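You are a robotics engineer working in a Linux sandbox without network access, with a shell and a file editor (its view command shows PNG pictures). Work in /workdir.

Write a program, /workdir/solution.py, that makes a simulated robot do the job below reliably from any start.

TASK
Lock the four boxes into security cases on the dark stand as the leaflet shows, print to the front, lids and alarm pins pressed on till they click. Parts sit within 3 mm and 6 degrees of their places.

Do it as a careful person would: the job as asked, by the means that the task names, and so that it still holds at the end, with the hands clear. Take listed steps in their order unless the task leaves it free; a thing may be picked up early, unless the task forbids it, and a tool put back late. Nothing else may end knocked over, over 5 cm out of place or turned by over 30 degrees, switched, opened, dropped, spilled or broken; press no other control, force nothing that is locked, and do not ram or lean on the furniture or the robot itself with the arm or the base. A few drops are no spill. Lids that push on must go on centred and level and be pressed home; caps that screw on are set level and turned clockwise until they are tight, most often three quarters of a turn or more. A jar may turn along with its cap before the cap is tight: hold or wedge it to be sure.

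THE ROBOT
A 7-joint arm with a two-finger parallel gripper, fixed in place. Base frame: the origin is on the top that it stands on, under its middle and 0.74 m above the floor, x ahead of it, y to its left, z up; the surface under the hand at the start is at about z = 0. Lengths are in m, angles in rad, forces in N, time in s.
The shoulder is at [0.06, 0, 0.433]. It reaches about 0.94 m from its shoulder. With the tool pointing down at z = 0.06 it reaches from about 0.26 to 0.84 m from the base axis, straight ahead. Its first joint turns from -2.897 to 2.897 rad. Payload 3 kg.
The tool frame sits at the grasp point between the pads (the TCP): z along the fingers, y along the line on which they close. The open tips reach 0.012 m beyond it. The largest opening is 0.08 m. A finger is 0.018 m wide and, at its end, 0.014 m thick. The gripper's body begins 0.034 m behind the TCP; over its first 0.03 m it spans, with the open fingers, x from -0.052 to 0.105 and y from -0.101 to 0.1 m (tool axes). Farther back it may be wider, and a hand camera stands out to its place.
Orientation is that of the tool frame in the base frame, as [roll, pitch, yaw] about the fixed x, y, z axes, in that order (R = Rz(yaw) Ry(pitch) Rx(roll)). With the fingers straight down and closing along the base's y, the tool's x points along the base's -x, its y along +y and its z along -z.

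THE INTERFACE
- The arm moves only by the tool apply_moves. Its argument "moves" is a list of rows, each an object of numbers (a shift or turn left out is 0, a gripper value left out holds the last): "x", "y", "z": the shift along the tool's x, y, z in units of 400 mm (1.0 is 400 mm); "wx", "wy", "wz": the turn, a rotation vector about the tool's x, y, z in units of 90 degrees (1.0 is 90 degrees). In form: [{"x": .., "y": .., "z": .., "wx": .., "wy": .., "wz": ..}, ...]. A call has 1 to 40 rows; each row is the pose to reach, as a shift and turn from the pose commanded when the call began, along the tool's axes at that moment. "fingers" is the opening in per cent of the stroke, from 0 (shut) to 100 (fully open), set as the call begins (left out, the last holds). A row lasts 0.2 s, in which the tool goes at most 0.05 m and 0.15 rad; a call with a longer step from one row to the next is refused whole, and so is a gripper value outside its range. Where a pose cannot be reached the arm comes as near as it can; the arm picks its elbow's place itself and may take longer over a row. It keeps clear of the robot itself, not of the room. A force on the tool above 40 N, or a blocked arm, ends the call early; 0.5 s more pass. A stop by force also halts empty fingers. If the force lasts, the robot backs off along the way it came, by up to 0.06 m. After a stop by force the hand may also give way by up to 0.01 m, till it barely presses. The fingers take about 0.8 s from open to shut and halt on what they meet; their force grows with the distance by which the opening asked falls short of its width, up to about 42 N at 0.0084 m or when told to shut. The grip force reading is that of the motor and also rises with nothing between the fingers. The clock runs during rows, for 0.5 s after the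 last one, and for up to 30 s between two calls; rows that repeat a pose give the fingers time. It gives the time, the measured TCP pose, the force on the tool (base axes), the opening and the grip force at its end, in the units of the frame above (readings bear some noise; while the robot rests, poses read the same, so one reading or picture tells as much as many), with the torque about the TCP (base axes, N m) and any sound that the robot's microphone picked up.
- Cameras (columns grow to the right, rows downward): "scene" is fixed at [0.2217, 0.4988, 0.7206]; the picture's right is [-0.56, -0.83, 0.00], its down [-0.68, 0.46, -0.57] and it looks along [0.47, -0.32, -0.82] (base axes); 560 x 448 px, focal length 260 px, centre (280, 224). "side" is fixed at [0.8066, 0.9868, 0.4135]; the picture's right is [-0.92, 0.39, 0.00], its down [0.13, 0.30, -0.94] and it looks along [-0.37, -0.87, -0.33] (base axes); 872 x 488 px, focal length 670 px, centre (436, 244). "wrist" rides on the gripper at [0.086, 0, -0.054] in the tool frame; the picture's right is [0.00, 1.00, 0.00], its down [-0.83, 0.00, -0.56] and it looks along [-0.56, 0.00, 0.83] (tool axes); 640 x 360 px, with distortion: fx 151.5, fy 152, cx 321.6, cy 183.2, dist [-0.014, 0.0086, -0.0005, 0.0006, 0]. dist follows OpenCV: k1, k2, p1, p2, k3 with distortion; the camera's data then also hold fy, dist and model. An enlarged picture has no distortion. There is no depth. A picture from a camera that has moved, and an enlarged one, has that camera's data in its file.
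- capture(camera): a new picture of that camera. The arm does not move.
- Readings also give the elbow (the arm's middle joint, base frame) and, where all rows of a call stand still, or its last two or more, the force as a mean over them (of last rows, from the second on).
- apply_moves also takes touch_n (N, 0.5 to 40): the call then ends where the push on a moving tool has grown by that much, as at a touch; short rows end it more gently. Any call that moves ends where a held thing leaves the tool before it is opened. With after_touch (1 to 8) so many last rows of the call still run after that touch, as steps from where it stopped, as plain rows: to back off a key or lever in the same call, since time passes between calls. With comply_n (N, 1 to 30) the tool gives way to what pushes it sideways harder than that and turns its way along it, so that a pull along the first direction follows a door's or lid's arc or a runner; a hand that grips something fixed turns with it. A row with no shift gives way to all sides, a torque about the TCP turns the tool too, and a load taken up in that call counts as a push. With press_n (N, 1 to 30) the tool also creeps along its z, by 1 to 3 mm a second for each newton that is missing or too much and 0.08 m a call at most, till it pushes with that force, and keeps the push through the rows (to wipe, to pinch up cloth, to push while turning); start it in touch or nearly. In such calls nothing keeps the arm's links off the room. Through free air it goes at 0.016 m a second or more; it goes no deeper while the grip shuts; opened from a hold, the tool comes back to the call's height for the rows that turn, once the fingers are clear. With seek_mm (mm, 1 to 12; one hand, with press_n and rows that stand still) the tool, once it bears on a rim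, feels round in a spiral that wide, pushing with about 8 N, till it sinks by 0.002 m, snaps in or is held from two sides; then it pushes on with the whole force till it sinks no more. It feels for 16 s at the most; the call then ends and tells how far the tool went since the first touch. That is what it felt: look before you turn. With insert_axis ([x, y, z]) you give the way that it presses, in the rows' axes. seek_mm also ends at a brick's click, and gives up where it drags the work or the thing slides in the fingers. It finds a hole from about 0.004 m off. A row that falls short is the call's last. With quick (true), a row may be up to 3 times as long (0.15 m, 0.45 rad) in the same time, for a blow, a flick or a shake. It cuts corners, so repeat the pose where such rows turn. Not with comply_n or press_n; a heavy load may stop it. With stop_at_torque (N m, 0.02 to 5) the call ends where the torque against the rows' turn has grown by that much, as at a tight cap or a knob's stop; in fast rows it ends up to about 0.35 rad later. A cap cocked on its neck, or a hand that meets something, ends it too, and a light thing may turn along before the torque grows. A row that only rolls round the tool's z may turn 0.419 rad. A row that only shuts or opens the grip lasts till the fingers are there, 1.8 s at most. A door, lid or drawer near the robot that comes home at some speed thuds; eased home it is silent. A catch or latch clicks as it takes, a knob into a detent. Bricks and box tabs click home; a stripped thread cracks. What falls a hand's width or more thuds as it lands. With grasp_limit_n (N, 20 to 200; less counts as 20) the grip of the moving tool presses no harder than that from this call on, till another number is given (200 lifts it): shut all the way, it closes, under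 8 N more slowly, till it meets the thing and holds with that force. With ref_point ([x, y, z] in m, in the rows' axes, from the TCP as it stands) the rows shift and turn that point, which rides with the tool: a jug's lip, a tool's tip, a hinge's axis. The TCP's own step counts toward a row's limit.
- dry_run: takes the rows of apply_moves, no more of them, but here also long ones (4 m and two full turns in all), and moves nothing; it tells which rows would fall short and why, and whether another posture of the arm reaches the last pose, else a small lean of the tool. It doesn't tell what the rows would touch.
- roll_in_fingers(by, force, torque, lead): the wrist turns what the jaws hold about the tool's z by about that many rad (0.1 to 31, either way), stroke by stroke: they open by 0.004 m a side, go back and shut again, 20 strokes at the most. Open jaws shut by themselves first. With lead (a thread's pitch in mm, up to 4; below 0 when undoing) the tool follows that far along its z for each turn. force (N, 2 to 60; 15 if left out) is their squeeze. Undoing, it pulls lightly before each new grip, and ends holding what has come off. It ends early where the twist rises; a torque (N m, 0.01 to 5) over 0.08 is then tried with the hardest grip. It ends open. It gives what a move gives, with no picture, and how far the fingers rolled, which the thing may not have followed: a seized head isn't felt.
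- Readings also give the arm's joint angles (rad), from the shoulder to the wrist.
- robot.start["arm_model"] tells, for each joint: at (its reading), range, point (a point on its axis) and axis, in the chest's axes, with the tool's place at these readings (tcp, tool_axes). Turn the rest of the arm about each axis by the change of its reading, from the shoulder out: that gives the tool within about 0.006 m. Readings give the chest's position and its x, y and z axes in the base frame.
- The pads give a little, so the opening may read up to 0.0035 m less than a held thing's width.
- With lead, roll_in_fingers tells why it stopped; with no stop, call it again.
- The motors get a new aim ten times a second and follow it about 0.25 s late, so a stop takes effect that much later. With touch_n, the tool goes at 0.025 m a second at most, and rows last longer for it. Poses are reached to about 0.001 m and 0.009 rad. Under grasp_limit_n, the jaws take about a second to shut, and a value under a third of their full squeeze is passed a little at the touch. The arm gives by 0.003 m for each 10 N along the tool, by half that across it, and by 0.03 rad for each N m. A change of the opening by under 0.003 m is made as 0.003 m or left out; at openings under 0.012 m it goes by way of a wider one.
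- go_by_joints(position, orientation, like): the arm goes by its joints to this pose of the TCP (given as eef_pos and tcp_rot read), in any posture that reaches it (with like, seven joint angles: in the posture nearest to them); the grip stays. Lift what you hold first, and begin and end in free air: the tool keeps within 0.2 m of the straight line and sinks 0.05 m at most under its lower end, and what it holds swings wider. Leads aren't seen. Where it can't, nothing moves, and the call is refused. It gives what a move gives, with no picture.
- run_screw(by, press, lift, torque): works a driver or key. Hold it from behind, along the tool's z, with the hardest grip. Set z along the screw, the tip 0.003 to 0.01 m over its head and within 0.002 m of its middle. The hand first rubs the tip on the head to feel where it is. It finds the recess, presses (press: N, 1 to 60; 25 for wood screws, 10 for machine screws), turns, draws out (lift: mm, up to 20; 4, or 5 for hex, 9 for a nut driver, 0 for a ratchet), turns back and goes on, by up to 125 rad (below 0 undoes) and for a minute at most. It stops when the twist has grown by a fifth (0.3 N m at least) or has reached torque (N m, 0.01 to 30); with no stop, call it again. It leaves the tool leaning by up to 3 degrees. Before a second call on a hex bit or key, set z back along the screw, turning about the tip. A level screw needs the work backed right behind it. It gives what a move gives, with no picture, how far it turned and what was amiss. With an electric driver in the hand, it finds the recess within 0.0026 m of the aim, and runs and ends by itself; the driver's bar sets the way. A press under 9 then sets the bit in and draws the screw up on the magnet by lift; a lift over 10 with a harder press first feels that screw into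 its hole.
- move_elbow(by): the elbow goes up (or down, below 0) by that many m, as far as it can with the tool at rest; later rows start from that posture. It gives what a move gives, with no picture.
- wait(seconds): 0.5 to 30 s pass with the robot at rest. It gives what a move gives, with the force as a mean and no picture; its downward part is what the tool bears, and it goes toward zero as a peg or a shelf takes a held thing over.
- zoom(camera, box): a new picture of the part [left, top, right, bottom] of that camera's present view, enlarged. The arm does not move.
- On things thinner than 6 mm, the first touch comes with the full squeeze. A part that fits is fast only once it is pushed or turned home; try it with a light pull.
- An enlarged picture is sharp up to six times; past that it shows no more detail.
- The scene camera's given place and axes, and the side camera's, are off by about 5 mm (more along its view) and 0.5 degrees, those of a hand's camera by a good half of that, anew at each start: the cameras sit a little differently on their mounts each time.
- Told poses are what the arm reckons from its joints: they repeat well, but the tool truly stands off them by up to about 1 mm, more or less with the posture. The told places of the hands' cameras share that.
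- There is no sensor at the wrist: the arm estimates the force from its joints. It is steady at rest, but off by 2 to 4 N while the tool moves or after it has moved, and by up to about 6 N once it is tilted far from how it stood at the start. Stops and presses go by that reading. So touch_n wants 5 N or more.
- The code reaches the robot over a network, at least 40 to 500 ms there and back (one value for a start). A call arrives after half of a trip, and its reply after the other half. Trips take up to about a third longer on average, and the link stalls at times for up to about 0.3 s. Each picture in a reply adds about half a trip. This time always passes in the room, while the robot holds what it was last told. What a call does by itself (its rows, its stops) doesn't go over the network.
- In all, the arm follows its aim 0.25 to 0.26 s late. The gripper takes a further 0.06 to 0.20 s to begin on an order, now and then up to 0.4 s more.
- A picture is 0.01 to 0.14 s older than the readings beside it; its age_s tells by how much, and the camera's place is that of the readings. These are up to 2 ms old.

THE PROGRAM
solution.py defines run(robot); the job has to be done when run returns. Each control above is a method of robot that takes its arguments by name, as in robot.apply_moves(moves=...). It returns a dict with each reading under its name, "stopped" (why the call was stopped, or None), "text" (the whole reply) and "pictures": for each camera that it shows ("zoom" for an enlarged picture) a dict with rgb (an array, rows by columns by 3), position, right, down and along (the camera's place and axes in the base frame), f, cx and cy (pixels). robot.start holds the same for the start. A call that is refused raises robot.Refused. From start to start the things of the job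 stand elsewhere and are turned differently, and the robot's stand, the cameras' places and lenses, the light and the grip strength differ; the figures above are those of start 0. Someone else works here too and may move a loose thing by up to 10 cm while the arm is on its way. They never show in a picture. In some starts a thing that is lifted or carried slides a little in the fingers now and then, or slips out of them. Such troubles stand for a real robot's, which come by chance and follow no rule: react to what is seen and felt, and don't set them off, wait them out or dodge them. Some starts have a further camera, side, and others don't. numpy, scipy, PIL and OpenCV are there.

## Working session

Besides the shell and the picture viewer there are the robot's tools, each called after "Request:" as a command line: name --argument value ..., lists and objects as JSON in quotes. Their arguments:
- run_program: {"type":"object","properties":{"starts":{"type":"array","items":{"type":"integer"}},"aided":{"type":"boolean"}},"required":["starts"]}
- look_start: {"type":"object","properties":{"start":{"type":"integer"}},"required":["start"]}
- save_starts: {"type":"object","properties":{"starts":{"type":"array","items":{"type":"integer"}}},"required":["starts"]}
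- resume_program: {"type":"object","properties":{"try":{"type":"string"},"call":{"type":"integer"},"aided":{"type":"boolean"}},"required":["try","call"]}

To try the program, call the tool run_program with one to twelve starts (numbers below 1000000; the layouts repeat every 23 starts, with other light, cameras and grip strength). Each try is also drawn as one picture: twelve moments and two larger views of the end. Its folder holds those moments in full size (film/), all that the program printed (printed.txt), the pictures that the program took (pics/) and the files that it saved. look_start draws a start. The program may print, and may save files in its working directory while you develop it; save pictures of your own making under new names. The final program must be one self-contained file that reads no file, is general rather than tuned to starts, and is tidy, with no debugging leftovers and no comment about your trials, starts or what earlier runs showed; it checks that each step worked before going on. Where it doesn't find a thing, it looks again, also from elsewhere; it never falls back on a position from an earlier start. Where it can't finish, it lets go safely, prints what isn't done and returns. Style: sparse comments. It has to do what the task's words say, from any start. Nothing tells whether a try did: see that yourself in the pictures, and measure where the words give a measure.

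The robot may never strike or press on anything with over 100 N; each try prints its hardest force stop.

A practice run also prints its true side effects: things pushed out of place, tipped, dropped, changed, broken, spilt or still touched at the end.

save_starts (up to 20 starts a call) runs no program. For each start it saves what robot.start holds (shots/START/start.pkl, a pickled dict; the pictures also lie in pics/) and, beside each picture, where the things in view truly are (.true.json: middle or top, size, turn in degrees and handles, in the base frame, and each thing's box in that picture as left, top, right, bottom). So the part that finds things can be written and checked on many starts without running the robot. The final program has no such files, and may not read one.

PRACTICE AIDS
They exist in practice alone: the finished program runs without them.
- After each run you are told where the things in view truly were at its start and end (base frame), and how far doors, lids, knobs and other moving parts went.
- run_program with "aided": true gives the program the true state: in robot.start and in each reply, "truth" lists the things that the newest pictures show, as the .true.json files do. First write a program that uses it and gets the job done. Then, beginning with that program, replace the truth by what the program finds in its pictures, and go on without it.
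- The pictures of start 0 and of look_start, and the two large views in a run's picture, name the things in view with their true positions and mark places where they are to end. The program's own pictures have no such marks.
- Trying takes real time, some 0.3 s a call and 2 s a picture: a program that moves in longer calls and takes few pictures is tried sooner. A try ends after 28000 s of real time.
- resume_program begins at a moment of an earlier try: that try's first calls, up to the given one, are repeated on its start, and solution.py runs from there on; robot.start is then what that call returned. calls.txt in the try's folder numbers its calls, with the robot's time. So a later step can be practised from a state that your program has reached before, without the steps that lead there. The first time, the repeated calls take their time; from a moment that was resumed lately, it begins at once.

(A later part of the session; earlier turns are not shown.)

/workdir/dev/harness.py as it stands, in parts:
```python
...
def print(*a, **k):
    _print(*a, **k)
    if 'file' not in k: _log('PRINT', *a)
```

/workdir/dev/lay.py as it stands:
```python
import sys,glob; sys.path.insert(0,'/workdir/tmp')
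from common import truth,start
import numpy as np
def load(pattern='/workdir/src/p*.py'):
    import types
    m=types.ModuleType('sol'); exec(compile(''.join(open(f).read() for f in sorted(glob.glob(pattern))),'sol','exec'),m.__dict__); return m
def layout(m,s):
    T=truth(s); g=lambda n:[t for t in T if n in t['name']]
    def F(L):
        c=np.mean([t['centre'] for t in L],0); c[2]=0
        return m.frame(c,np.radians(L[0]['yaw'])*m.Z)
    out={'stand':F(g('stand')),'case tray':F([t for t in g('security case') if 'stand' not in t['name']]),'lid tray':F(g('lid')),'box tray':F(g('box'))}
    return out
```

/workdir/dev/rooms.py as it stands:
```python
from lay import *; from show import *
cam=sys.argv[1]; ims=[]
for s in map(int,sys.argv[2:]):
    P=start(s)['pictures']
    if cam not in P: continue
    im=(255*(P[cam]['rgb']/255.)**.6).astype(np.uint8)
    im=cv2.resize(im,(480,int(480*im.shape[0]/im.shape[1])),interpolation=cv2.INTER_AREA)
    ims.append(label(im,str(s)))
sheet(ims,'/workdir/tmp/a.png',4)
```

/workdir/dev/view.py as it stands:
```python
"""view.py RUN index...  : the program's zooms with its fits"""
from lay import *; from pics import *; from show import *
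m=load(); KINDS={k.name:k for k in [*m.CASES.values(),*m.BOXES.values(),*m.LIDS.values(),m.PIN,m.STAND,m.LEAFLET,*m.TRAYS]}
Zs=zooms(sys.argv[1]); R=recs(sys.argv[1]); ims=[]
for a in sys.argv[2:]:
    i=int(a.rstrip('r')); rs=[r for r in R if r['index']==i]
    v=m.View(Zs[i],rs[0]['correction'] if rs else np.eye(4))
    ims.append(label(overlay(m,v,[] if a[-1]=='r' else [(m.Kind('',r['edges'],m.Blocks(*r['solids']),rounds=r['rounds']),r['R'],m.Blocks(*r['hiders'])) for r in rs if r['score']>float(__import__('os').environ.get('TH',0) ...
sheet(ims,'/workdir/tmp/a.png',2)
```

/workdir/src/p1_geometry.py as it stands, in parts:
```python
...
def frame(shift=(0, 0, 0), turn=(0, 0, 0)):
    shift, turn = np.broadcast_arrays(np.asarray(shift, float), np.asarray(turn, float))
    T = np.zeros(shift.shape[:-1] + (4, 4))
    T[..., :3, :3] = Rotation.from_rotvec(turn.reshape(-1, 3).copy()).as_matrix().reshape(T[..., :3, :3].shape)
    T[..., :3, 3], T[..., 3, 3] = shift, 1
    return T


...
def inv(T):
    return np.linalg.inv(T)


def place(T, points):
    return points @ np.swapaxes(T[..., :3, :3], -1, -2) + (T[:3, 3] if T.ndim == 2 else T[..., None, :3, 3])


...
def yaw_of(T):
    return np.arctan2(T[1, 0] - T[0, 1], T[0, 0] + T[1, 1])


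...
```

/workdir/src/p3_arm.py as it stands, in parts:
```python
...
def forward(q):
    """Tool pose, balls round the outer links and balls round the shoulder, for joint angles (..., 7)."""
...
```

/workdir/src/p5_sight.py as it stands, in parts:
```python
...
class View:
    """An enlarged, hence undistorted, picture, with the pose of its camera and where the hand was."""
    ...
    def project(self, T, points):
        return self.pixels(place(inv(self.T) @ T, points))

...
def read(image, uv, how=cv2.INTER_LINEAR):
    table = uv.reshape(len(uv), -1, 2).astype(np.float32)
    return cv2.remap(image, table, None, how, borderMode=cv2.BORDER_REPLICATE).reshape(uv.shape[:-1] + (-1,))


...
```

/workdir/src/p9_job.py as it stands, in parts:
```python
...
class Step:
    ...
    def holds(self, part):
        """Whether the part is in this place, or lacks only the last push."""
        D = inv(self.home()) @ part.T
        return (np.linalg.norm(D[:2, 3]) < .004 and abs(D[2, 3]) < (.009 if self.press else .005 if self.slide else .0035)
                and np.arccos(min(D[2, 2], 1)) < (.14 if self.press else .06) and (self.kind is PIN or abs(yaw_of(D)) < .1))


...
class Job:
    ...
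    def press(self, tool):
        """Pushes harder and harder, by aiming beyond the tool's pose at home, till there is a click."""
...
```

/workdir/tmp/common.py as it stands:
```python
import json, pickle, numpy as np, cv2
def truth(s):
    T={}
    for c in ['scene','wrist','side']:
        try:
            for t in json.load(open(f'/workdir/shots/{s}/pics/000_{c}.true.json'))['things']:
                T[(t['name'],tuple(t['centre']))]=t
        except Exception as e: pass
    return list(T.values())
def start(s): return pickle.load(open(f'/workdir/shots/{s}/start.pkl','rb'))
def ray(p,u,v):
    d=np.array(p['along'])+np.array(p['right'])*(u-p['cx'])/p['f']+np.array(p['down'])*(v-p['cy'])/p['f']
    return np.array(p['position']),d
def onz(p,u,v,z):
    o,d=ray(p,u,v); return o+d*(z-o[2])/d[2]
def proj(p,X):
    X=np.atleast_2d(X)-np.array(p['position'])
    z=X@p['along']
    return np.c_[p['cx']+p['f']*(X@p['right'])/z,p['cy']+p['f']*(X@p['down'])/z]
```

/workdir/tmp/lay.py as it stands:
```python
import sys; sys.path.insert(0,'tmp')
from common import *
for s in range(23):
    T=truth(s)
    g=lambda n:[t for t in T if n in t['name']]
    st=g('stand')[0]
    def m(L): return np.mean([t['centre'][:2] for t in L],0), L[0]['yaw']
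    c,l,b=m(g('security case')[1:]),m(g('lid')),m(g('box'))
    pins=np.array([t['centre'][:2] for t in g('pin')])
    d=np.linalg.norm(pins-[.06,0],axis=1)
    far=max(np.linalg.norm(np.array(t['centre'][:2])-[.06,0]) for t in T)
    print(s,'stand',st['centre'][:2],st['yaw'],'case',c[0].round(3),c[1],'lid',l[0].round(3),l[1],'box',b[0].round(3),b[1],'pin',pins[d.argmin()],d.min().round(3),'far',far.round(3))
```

View /workdir/tmp/b.png

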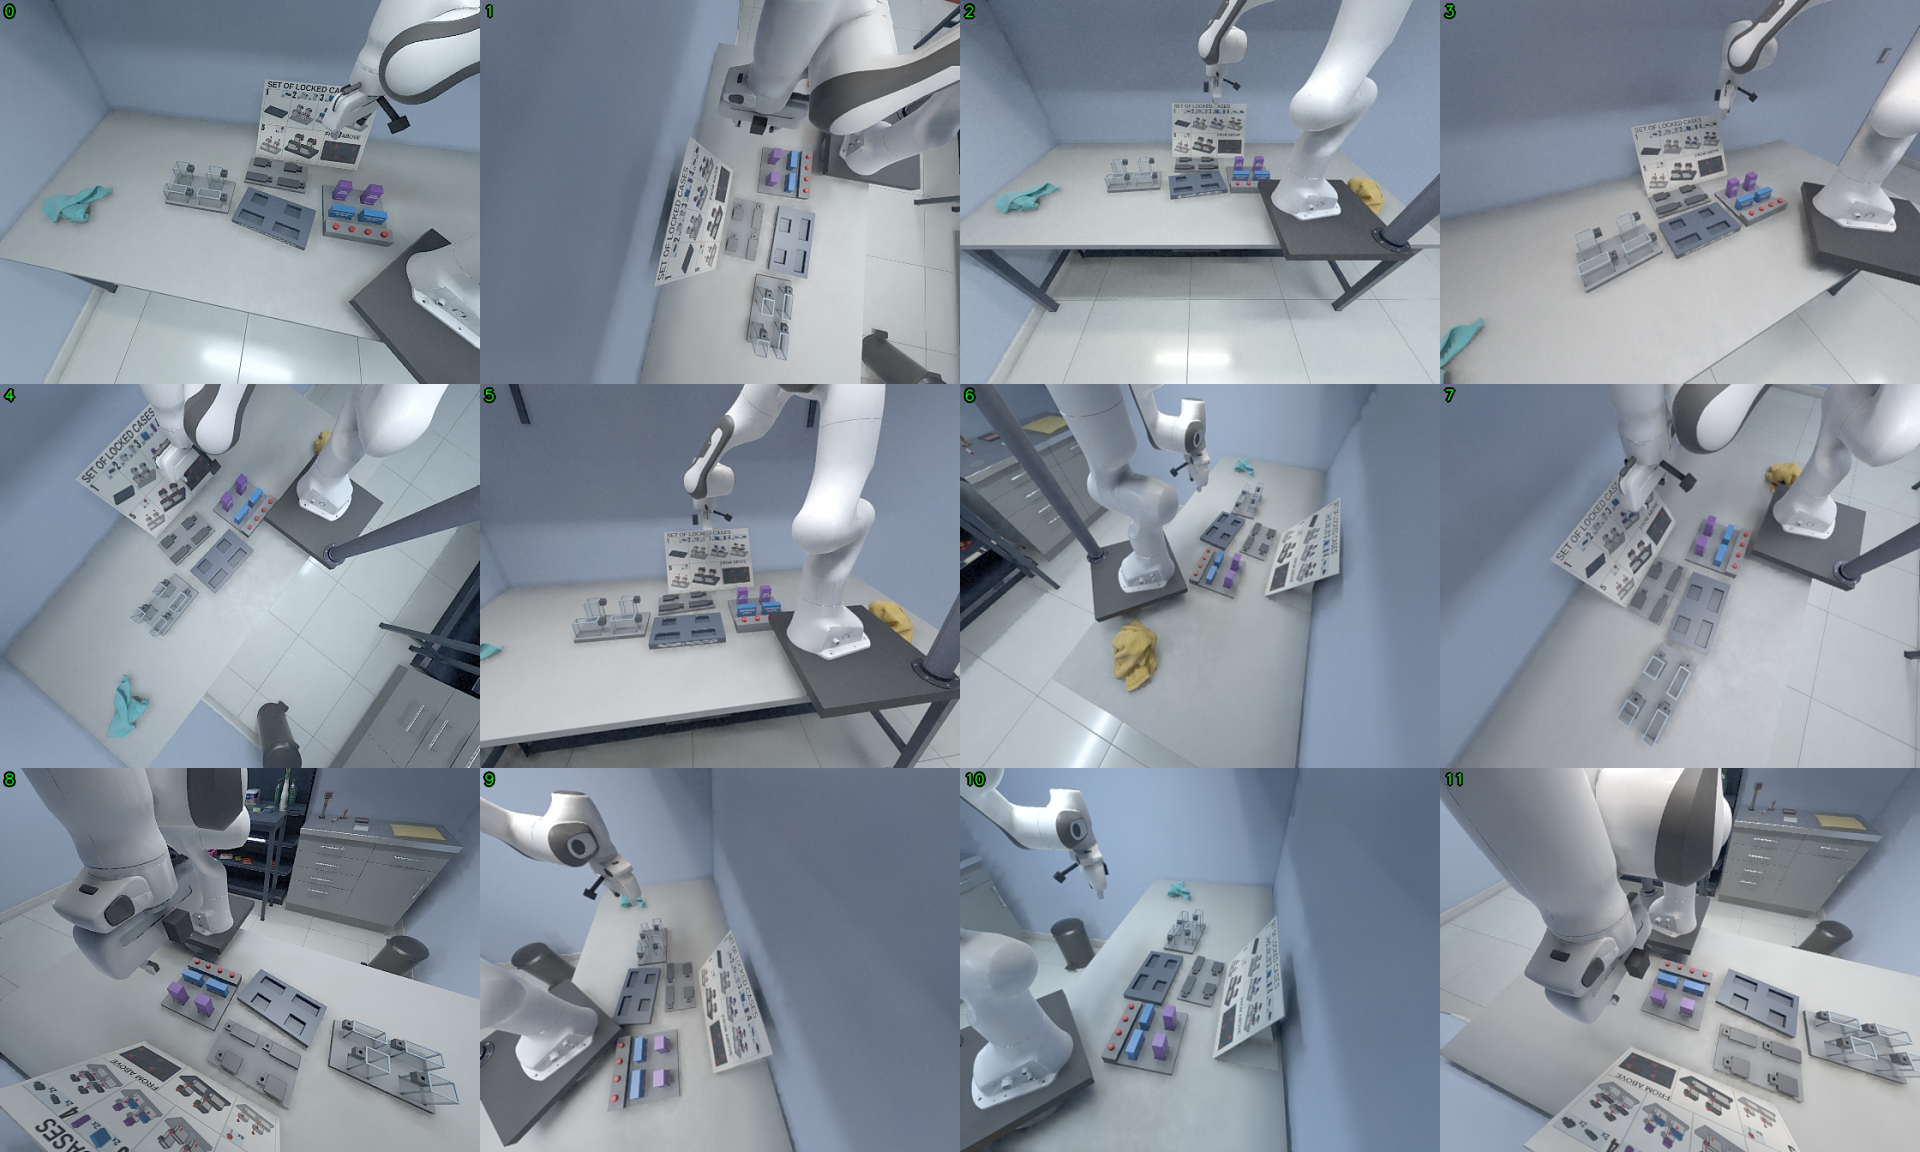

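View /workdir/tmp/a.png

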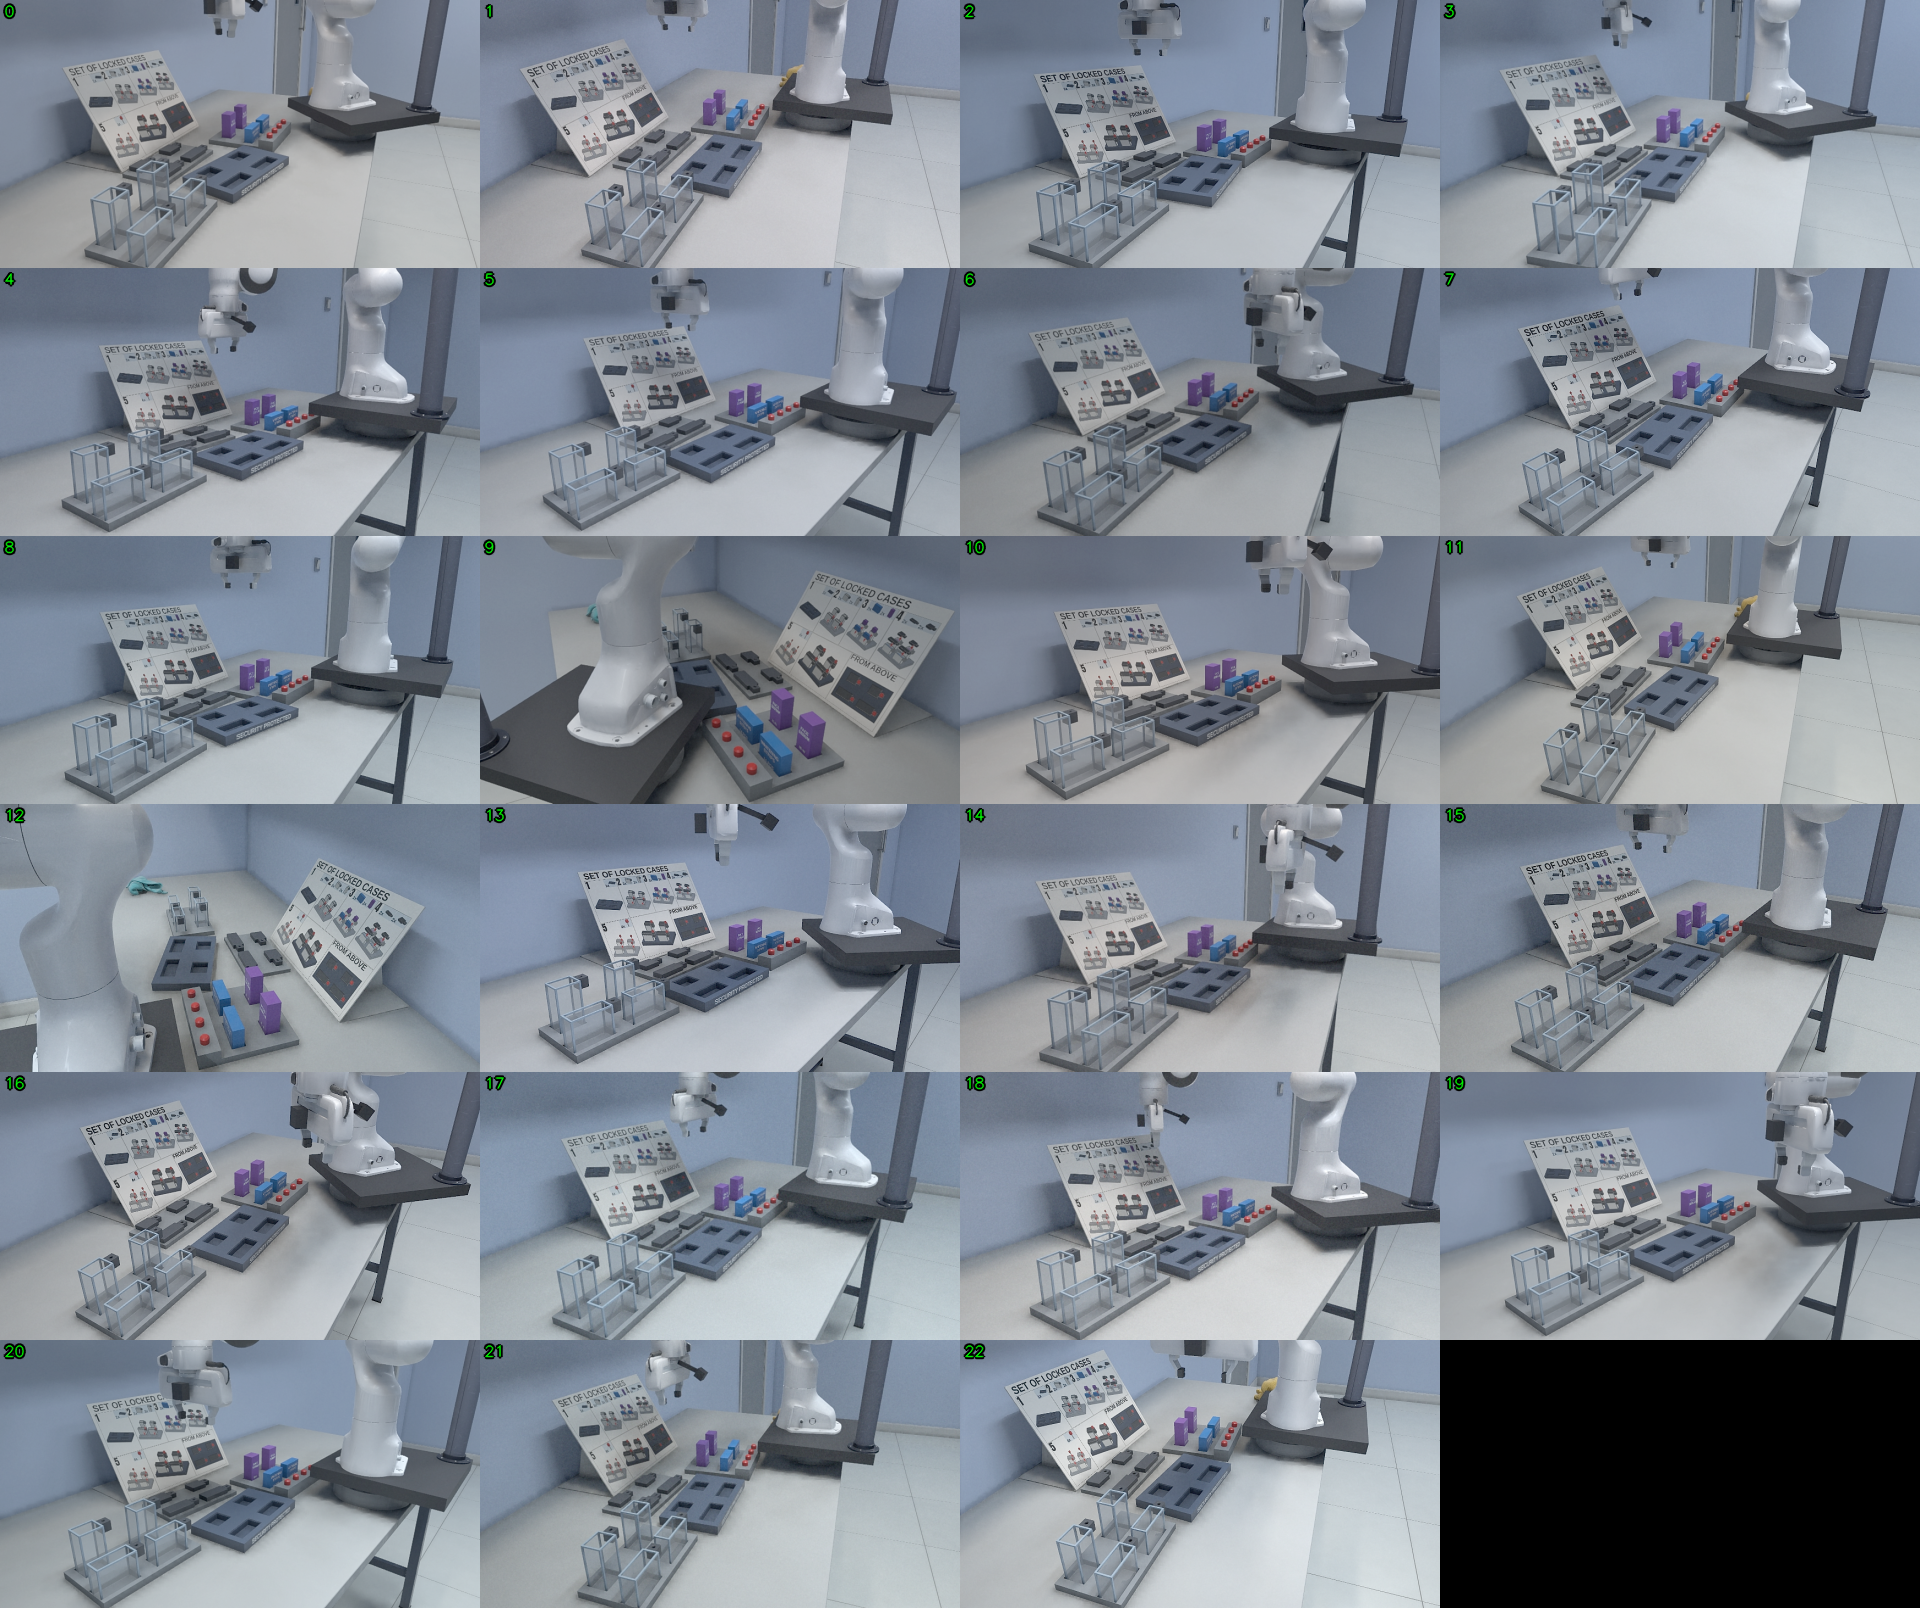

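```bash
cd /workdir/dev; cat > wall.py <<'E'
from lay import *; from show import *
m=load(); ims=[]
for s in range(23):
    L=layout(m,s); yaws=np.array([m.yaw_of(T) for T in L.values()]); yaw=np.angle(np.exp(1j*yaws).mean())
    F=m.frame(np.mean([T[:3,3] for T in L.values()],0),yaw*m.Z)
    best={}
    for name,(y0,y1) in dict(back=(.25,.5),front=(-.45,-.15)).items():
        res=[]
        for a in np.radians(np.arange(-14,14,.5)):
            G=F@m.frame(turn=a*m.Z); xs=np.arange(-.8,.8,.01); ys=np.arange(y0,y1,.002)
            P=np.stack(np.broadcast_arrays(xs[None],ys[:,None],0.),-1); tot=0
            for cam in ('scene','side'):
                p=start(s)['pictures'].get(cam)
                if p is None: continue
                if a==np.radians(-14) and name=='back': best[cam]=m.View(p)
                v=best[cam]; uv=v.project(G,P.reshape(-1,3)).reshape(P.shape[:2]+(2,)); ok=v.holds(uv)
                im=m.read(v.image,uv); g=(np.gradient(im,axis=0)*ok[...,None]).clip(-.15,.15); tot=tot+np.linalg.norm(g.sum(1),axis=-1)
            res.append((tot.max(),np.degrees(a),ys[tot.argmax()]))
        best[name]=max(res)
    G=F@m.frame(turn=np.radians(best['back'][1])*m.Z)@m.frame(best['back'][2]*m.Y)
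    print(s,'back',np.round(best['back'][1:],3),'front',np.round(best['front'][1:],3),*[f"{k[:3]} {(D:=m.inv(G)@T)[0,3]*1e3:.0f} {D[1,3]*1e3:.0f} {np.degrees(m.yaw_of(D)):.0f} |" for k,T in L.items()],'base',(m.inv(G)[:2,3]*1e3).round(),round(np.degrees(m.yaw_of(m.inv(G)))))
E
python3 wall.py
```

```text
0 back [4.5   0.442] front [ 4.    -0.394] sta 5 -526 -14 | cas -280 -470 -1 | lid -6 -331 -4 | box 282 -440 -1 | base [ 474. -727.] 134
1 back [0.5  0.42] front [-7.    -0.168] sta -4 -503 -2 | cas -282 -451 -0 | lid 7 -308 -1 | box 279 -418 2 | base [ 424. -704.] 180
2 back [-6.    0.27] front [-3.5   -0.398] sta 13 -342 12 | cas -288 -320 8 | lid 3 -158 2 | box 271 -260 2 | base [ 426. -539.] -178
3 back [-3.5    0.384] front [-5.5  -0.15] sta 5 -448 3 | cas -281 -434 8 | lid 5 -272 1 | box 271 -382 3 | base [ 477. -671.] 136
4 back [0.5   0.252] front [-6.5  -0.16] sta 17 -342 -2 | cas -283 -290 2 | lid -11 -146 -6 | box 277 -230 2 | base [ 484. -507.] 92
5 back [-0.5    0.276] front [-1.    -0.402] sta 0 -364 -1 | cas -276 -296 -1 | lid -7 -170 5 | box 282 -274 -0 | base [ 426. -560.] 180
6 back [1.5   0.454] front [ 6.5   -0.412] sta 3 -543 -6 | cas -280 -491 2 | lid -3 -342 -3 | box 280 -440 2 | base [ 483. -718.] 137
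7 back [-1.     0.398] front [-6.    -0.152] sta -1 -460 4 | cas -280 -445 -5 | lid 9 -286 0 | box 273 -401 3 | base [ 479. -687.] 90
8 back [4.5   0.284] front [-4.    -0.164] sta 0 -366 -13 | cas -293 -309 -1 | lid 24 -177 -3 | box 269 -284 -1 | base [ 409. -571.] 179
9 back [3.    0.416] front [ 3.   -0.39] sta 4 -492 -9 | cas -277 -438 -2 | lid -15 -313 -2 | box 288 -420 -1 | base [ 181. -704.] 134
10 back [3.5   0.414] front [ 2.5   -0.404] sta 15 -496 -4 | cas -279 -442 -5 | lid -8 -307 -6 | box 273 -411 0 | base [ 469. -695.] 135
11 back [1.5   0.406] front [-7.   -0.16] sta 6 -486 -9 | cas -278 -436 1 | lid -10 -301 0 | box 281 -402 0 | base [ 429. -686.] -180
12 back [4.   0.42] front [-8.5  -0.18] sta 2 -503 -17 | cas -283 -456 0 | lid 7 -300 0 | box 275 -420 0 | base [ 425. -704.] -180
13 back [-1.     0.386] front [ 3.    -0.152] sta -7 -458 1 | cas -289 -419 -0 | lid 23 -280 4 | box 273 -387 -0 | base [ 416. -672.] 135
14 back [6.    0.456] front [ 4.    -0.392] sta 7 -539 -6 | cas -289 -469 -3 | lid 9 -355 -13 | box 274 -461 -3 | base [ 455. -755.] 87
15 back [-7.     0.268] front [ 6.5   -0.178] sta 20 -332 8 | cas -275 -330 8 | lid -20 -164 4 | box 276 -246 6 | base [ 402. -518.] -174
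16 back [1.    0.422] front [ 0.5   -0.404] sta 15 -512 -1 | cas -284 -446 -1 | lid -9 -305 -1 | box 278 -426 -1 | base [ 466. -716.] 134
17 back [-2.5    0.414] front [-6.    -0.156] sta -8 -487 2 | cas -285 -443 4 | lid 20 -317 3 | box 273 -409 0 | base [ 469. -693.] 90
18 back [-1.5    0.406] front [-1.  -0.4] sta 6 -468 1 | cas -276 -449 2 | lid -13 -310 2 | box 284 -397 2 | base [ 437. -677.] 137
19 back [0.5   0.412] front [ 1.5 -0.4] sta 6 -504 -2 | cas -278 -442 -3 | lid -2 -297 3 | box 275 -405 1 | base [ 473. -688.] 136
20 back [-3.    0.31] front [-1.5   -0.396] sta 13 -401 8 | cas -281 -347 2 | lid -2 -207 -2 | box 271 -285 4 | base [ 384. -574.] -178
21 back [-1.5    0.412] front [-1.5  -0.15] sta 5 -477 3 | cas -276 -452 1 | lid -8 -307 -2 | box 280 -412 5 | base [ 483. -692.] 91
22 back [0.   0.47] front [-7.    -0.156] sta 3 -542 -5 | cas -283 -511 0 | lid 6 -355 0 | box 274 -472 4 | base [ 374. -758.] -180
```

```bash
cd /workdir/dev; cat > w2.py <<'E'
from lay import *; from show import *
m=load(); np.set_printoptions(precision=3,suppress=True)
def site(s):
    L=layout(m,s); yaws=np.array([m.yaw_of(T) for T in L.values()]); yaw=np.angle(np.exp(1j*yaws).mean())
    return m.frame(np.mean([T[:3,3] for T in L.values()],0),yaw*m.Z)
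F=site(0)@m.frame(turn=.07*m.Z)
for q in ([0.1,-0.9,-0.4,2.3,0.3,1.1,0.3],[-0.2,-0.75,-0.25,2.3,0.5,1.2,0.0],[-0.5,-0.6,-0.1,2.3,0.7,1.3,-0.2]):
    T,o,i=m.forward(np.array(q)); print(T[:3,3]); print(np.c_[m.place(m.inv(F),o[:,:3]),o[:,3]][[0,1,2,3,4,6]])
F=site(5); v=m.View(start(5)['pictures']['scene'])
for uv in ((46,40),(332,42),(37,2),(326,2)):
    uv=np.array(uv)*560/480; ray=m.inv(F)[:3,:3]@v.T[:3,:3]@np.r_[(uv-v.centre)/v.f,1]; o=m.place(m.inv(F),v.T[:3,3]); print(o+ray*(.41-o[1])/ray[1])
ims=[]
for s in range(23):
    p=start(s)['pictures']['wrist']; print(s,(np.array(start(s)['eef_pos'])*1e3).round(),(m.place(m.inv(site(s)),np.array(start(s)['eef_pos']))*1e3).round(),end='; ')
E
python3 w2.py; python3 rooms.py scene $(seq 12 22)
```

```text
[ 0.421 -0.104  0.718]
[[ 0.424 -0.018  0.814  0.05 ]
 [ 0.376 -0.056  0.857  0.05 ]
 [ 0.414 -0.127  0.853  0.03 ]
 [ 0.462 -0.177  0.836  0.035]
 [ 0.551 -0.208  0.786  0.058]
 [ 0.435  0.049  0.887  0.045]]
[ 0.436 -0.113  0.676]
[[ 0.401  0.001  0.802  0.05 ]
 [ 0.347 -0.022  0.848  0.05 ]
 [ 0.371 -0.099  0.854  0.03 ]
 [ 0.409 -0.159  0.845  0.035]
 [ 0.491 -0.211  0.801  0.058]
 [ 0.418  0.079  0.86   0.045]]
[ 0.453 -0.136  0.626]
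[[ 0.396  0.041  0.772  0.05 ]
 [ 0.341  0.037  0.823  0.05 ]
 [ 0.35  -0.042  0.84   0.03 ]
 [ 0.376 -0.109  0.839  0.035]
 [ 0.443 -0.182  0.802  0.058]
 [ 0.424  0.128  0.81   0.045]]
[-0.576  0.41   0.701]
[0.638 0.41  0.717]
[-0.567  0.41   0.821]
[0.582 0.41  0.863]
0 [445.  26. 346.] [142.  25. 346.]; 1 [ 136. -456.  307.] [288. 175. 307.]; 2 [ 323. -429.  322.] [103. 138. 322.]; 3 [ 501. -208.  310.] [275. 196. 310.]; 4 [398. 293. 252.] [172. 131. 252.]; 5 [ 331. -431.  300.] [ 98. 148. 300.]; 6 [339. 281. 261.] [  50. -236.  261.]; 7 [452. 330. 338.] [147. 158. 338.]; 8 [ 195. -353.  341.] [214.  86. 341.]; 9 [474. 106. 337.] [-226.  -37.  337.]; 10 [368. 355. 340.] [ -26. -276.  340.]; 11 [  79. -388.  297.] [343. 116. 297.]; 12 [461.  -6. 294.] [ -17. -281.  294.]; 13 [449. 278. 331.] [-100. -161.  331.]; 14 [ -1. 499. 275.] [ -15. -280.  275.]; 15 [ 300. -329.  319.] [ 72.  34. 319.]; 16 [351. 354. 296.] [ -28. -283.  296.]; 17 [417. 251. 258.] [222. 128. 258.]; 18 [ 529. -157.  260.] [165. 201. 260.]; 19 [287. 391. 269.] [  -2. -355.  269.]; 20 [ 430. -287.  268.] [-55.  11. 268.]; 21 [364. 368. 261.] [113.  76. 261.]; 22 [ 464. -142.  339.] [ -91. -148.  339.]; 
```

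View /workdir/tmp/a.png

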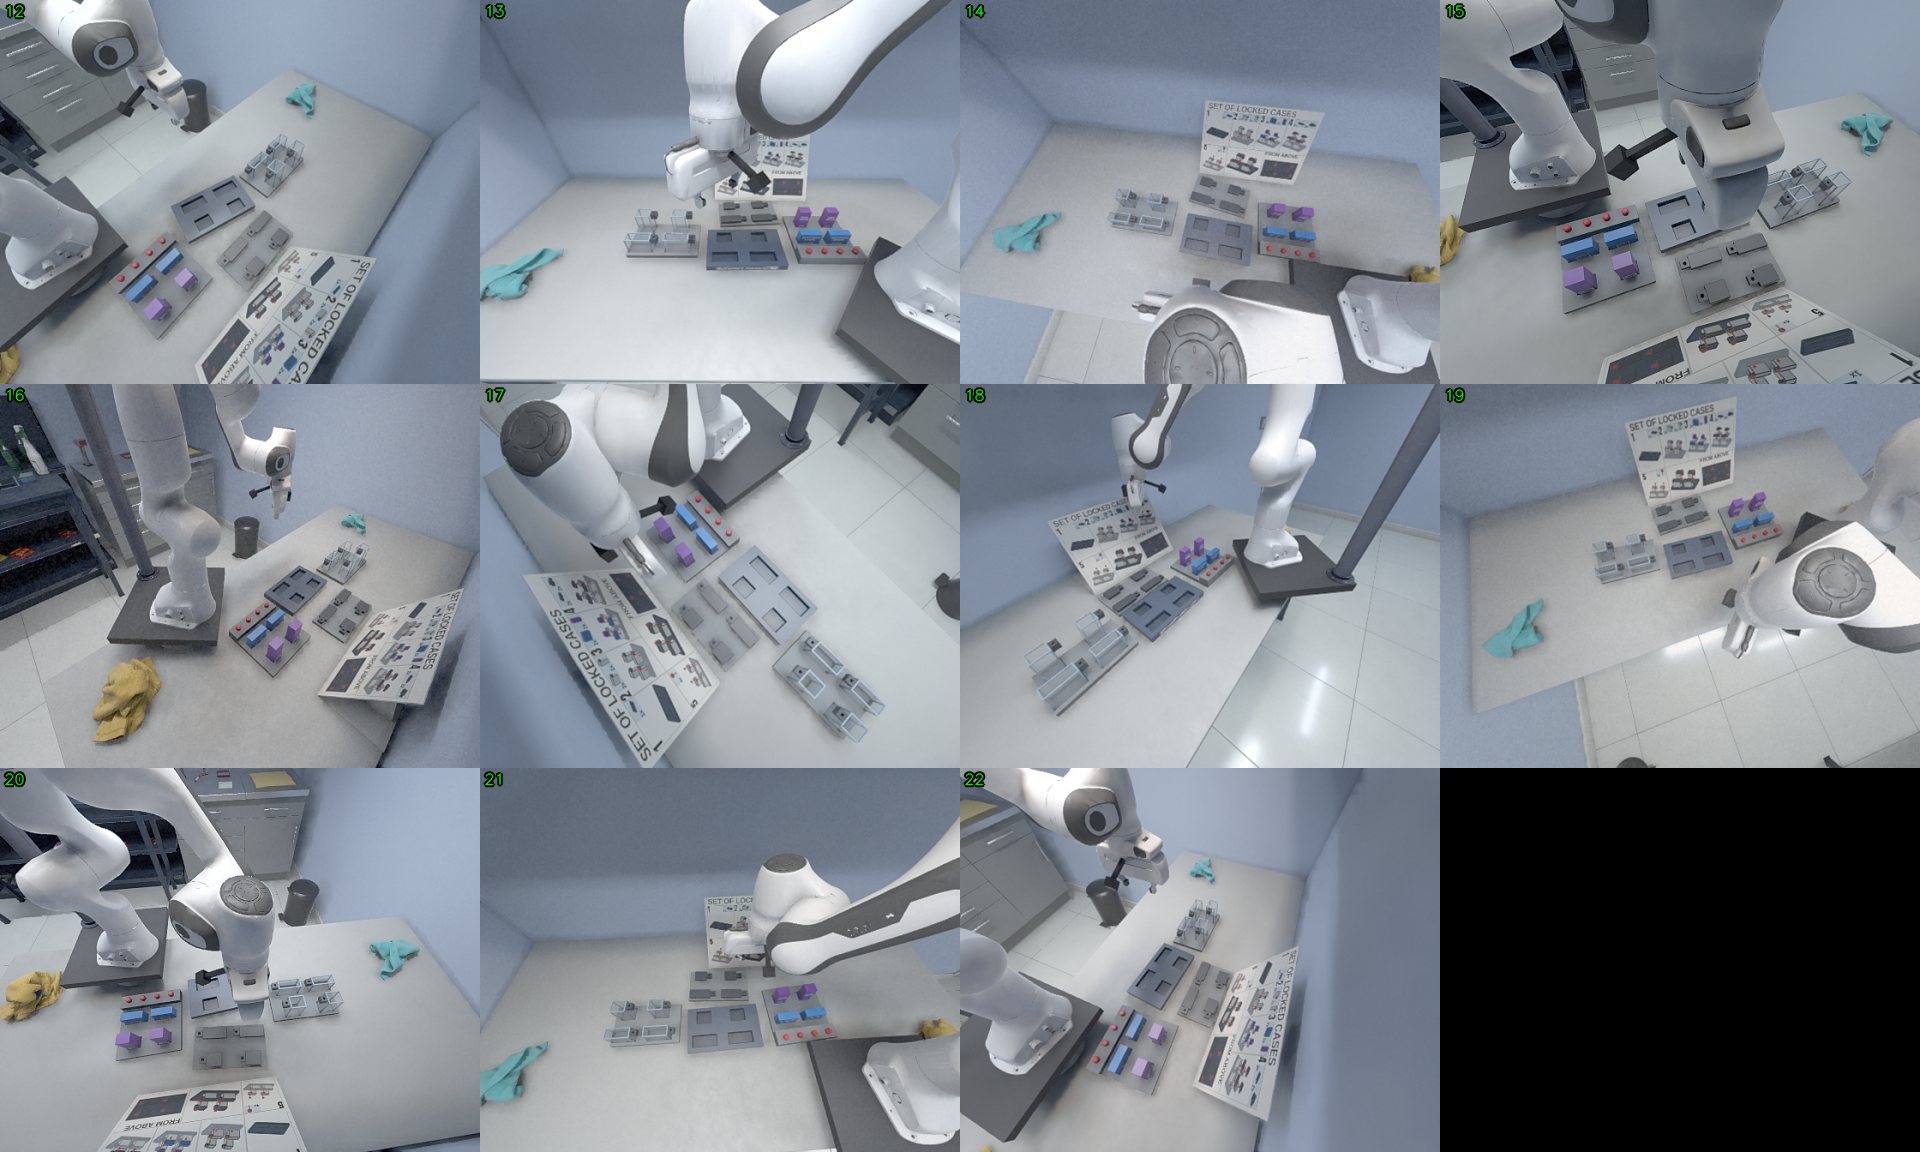

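```bash
cd /workdir; cat > dev/lg.sh <<'E'
#!/bin/bash
sed -n "$2" /workdir/runs/$1/log.txt | sed "s/'stops so far[^']*',\? \?//; s/'hardest press[^']*',\? \?//; s/; the commanded pose is now the measured one//" | grep -v 'EXTRA None \[\]' | cut -c1-${W:-170}
E
chmod +x dev/*.sh; dev/lg.sh 010_start0 '497,553p'; dev/lg.sh 010_start0 '416,430p'; cd dev; python3 view.py 010_start0 40 41 42 43 44 45 66 67
```

```text
pick wide box cost 1.80 tcp [-28.  -0.  59.] x [0.97 0.   0.24]
  #245 t703 swing [295. -50. 148.] [-0.1  0.4  0.2  2.6  2.5 -0.4 -3.2] dq 0.09 w43.4
  see[89] wide box 0.83 [ 1.7 -0.4  0.1  0.4  1.2 15.2] f603 [274.2 -70.2   4.2] -134.4
  #247 t705 n4 z83.0 o37  [-0.3 -0.3  0.1  2.6 -3.5 -2.4] F [ 0. -1.  2.] w37.5
  #248 t706 n5 z63.0   [-0.   0.1 -0.2 -0.2 -3.4 -1.9] F [-0. -1.  2.] w37.5 9
  #249 t708 n1 z63.0 o0  [-0.   0.1 -0.   1.3 -4.8 -1.9] F [-0. -1.  2.] w23.8
put 
  #250 t710 n7 z185.4   [ 0.3 -0.2  0.2  2.7 -0.5  0.1] F [ 1. -1.  0.] w23.8
  #251 t712 n2 z203.4   [-0.1  0.3  0.7  1.9 -1.4  2.4] F [-0. -1.  0.] w23.8
  #252 go_by_joints REFUSED it found no way there; nothing moved
  #255 t730 n82 z216.2   [-0.4 -0.1 -0.1 -3.3  0.5  1.8] F [-1. -1.  0.] w23.8
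  #256 go_by_joints REFUSED it found no way there; nothing moved
  #259 EXTRA None ['out of reach, approached as far as the arm can: row 4 (row 4: joint 5, 6 at its end (1 is at the shoulder); short by 0.004 m and 0.017 rad)', ]
  #260 EXTRA None ['out of reach, approached as far as the arm can: row 3 (row 3: joint 5, 6 at its end (1 is at the shoulder); short by 0.003 m and 0.017 rad)', ]
  #260 t750 n155 z216.3   [ 112.9    4.     3.6  753.9 -478.7  153. ] F [ 0. -1.  1.] w23.8
  #260 t750 swing [647. 284. 220.] [ 0.5  0.4 -0.   2.  -0.   0.9 -0. ] dq 3.54 w23.8
  #261 EXTRA None ['out of reach, approached as far as the arm can: row 2 (row 2: joint 5, 6 at its end (1 is at the shoulder); short by 0.01 m and 0.0 rad)', ]
  #261 t751 n4 z161.3   [ 119.    16.4   47.4  746.8 -486.9  150.7] F [-1. -1.  0.] w23.8
PRINT the arm fell short of its aim
  #262 t752 n1 z208.7   [ 0.   0.1 -0.1  0.   0.  -0. ] F [-1. -1.  0.] w23.8
== advance after call 262
put 
  #263 go_by_joints REFUSED it found no way there; nothing moved
  #265 t770 n77 z260.8   [ 0.8  0.3 -0.5  4.2 -3.9  3.3] F [-2. -0. -2.] w23.8
  #265 t770 swing [653.  95. 260.] [-0.   0.4  0.4  2.1  1.6 -0.2 -2.8] dq 0.3 w23.8
  #266 go_by_joints REFUSED it found no way there; nothing moved
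  #268 t786 n76 z78.8   [ 0.8 -0.2 -0.9  3.8 -1.7  4.5] F [-1. -1. -0.] w23.5
  #268 t786 swing [486. -77.  78.] [ 0.3  0.6 -0.3  2.6  0.2 -0.2 -2.3] dq 0.93 w23.5
  see[90] wide box 0.80 [ 0.5 -0.3  0.9  2.8 -1.8 -2.1] f288 [ 501.6 -100.1   18.2] -57.4
  #270 t788 n2 z64.2   [ 1.2  0.3 -1.1  6.5 -2.6  7.3] F [-1. -1. -1.] w23.5
  #271 EXTRA stopped in row 4: the force on the tool changed by as much as was asked; the commanded pose now lies on the row's line, as far along as the tool got ["stoppe
  #271 t789 n4 z58.2  FAIL [ 1.8  0.6  1.   7.6 -4.2  7.8] F [-1.  0.  1.] w23.5 8
  #272 t790 n1 z59.2 o37  [-0.6 -0.6 -0.3 -0.   0.   0. ] F [-0.  1. -0.] w36.7
  #273 t791 n3 z99.2   [-0.4 -0.2 -0.3  0.8  0.5  0. ] F [-1.  1. -0.] w36.7
  see[91] wide box 0.81 [ 0.6  1.8 -0.5 -1.1  1.1  4.7] f470 [501.9 -99.5  -0.5] -57.5
== advance after call 274
  #275 t793 n5 z179.3   [-0.5  0.6 -0.8 -5.4  4.8 -0.7] F [-1. -0. -0.] w36.7
pick tall box cost 1.52 tcp [-6.  0. 94.] x [0.93 0.   0.36]
  #211 t635 swing [276. -73. 198.] [ 1.6  0.7 -0.7  2.9  2.3 -0.3 -1.7] dq 0.12 w0.0
  #212 t636 n3 z158.1 o43  [-0.1  0.3  0.4 -5.2 -0.3 -0.7] F [-1.  1. -0.] w42.8
  see[75] tall box 0.20 [ 1.9 -2.1  0.7  1.2 -3.2 -2.5] f603 [ 321.3 -125.8   33. ] -150.1
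PRINT the tall box is not where it was
  #214 t637 n1 z158.1   [-0.  -0.3  0.2 -3.3  0.3 -0.8] F [-1.  1. -1.] w42.8
== advance after call 214
  #215 t638 n4 z214.2   [ 0.1 -0.7 -0.1 -1.4  1.  -0.9] F [-2.  1. -1.] w42.8
review 
  #216 EXTRA None ["out of reach, approached as far as the arm can: row 3 (row 3: the arm would meet the robot's body; short by 0.007 m and 0.0 rad)", ]
```

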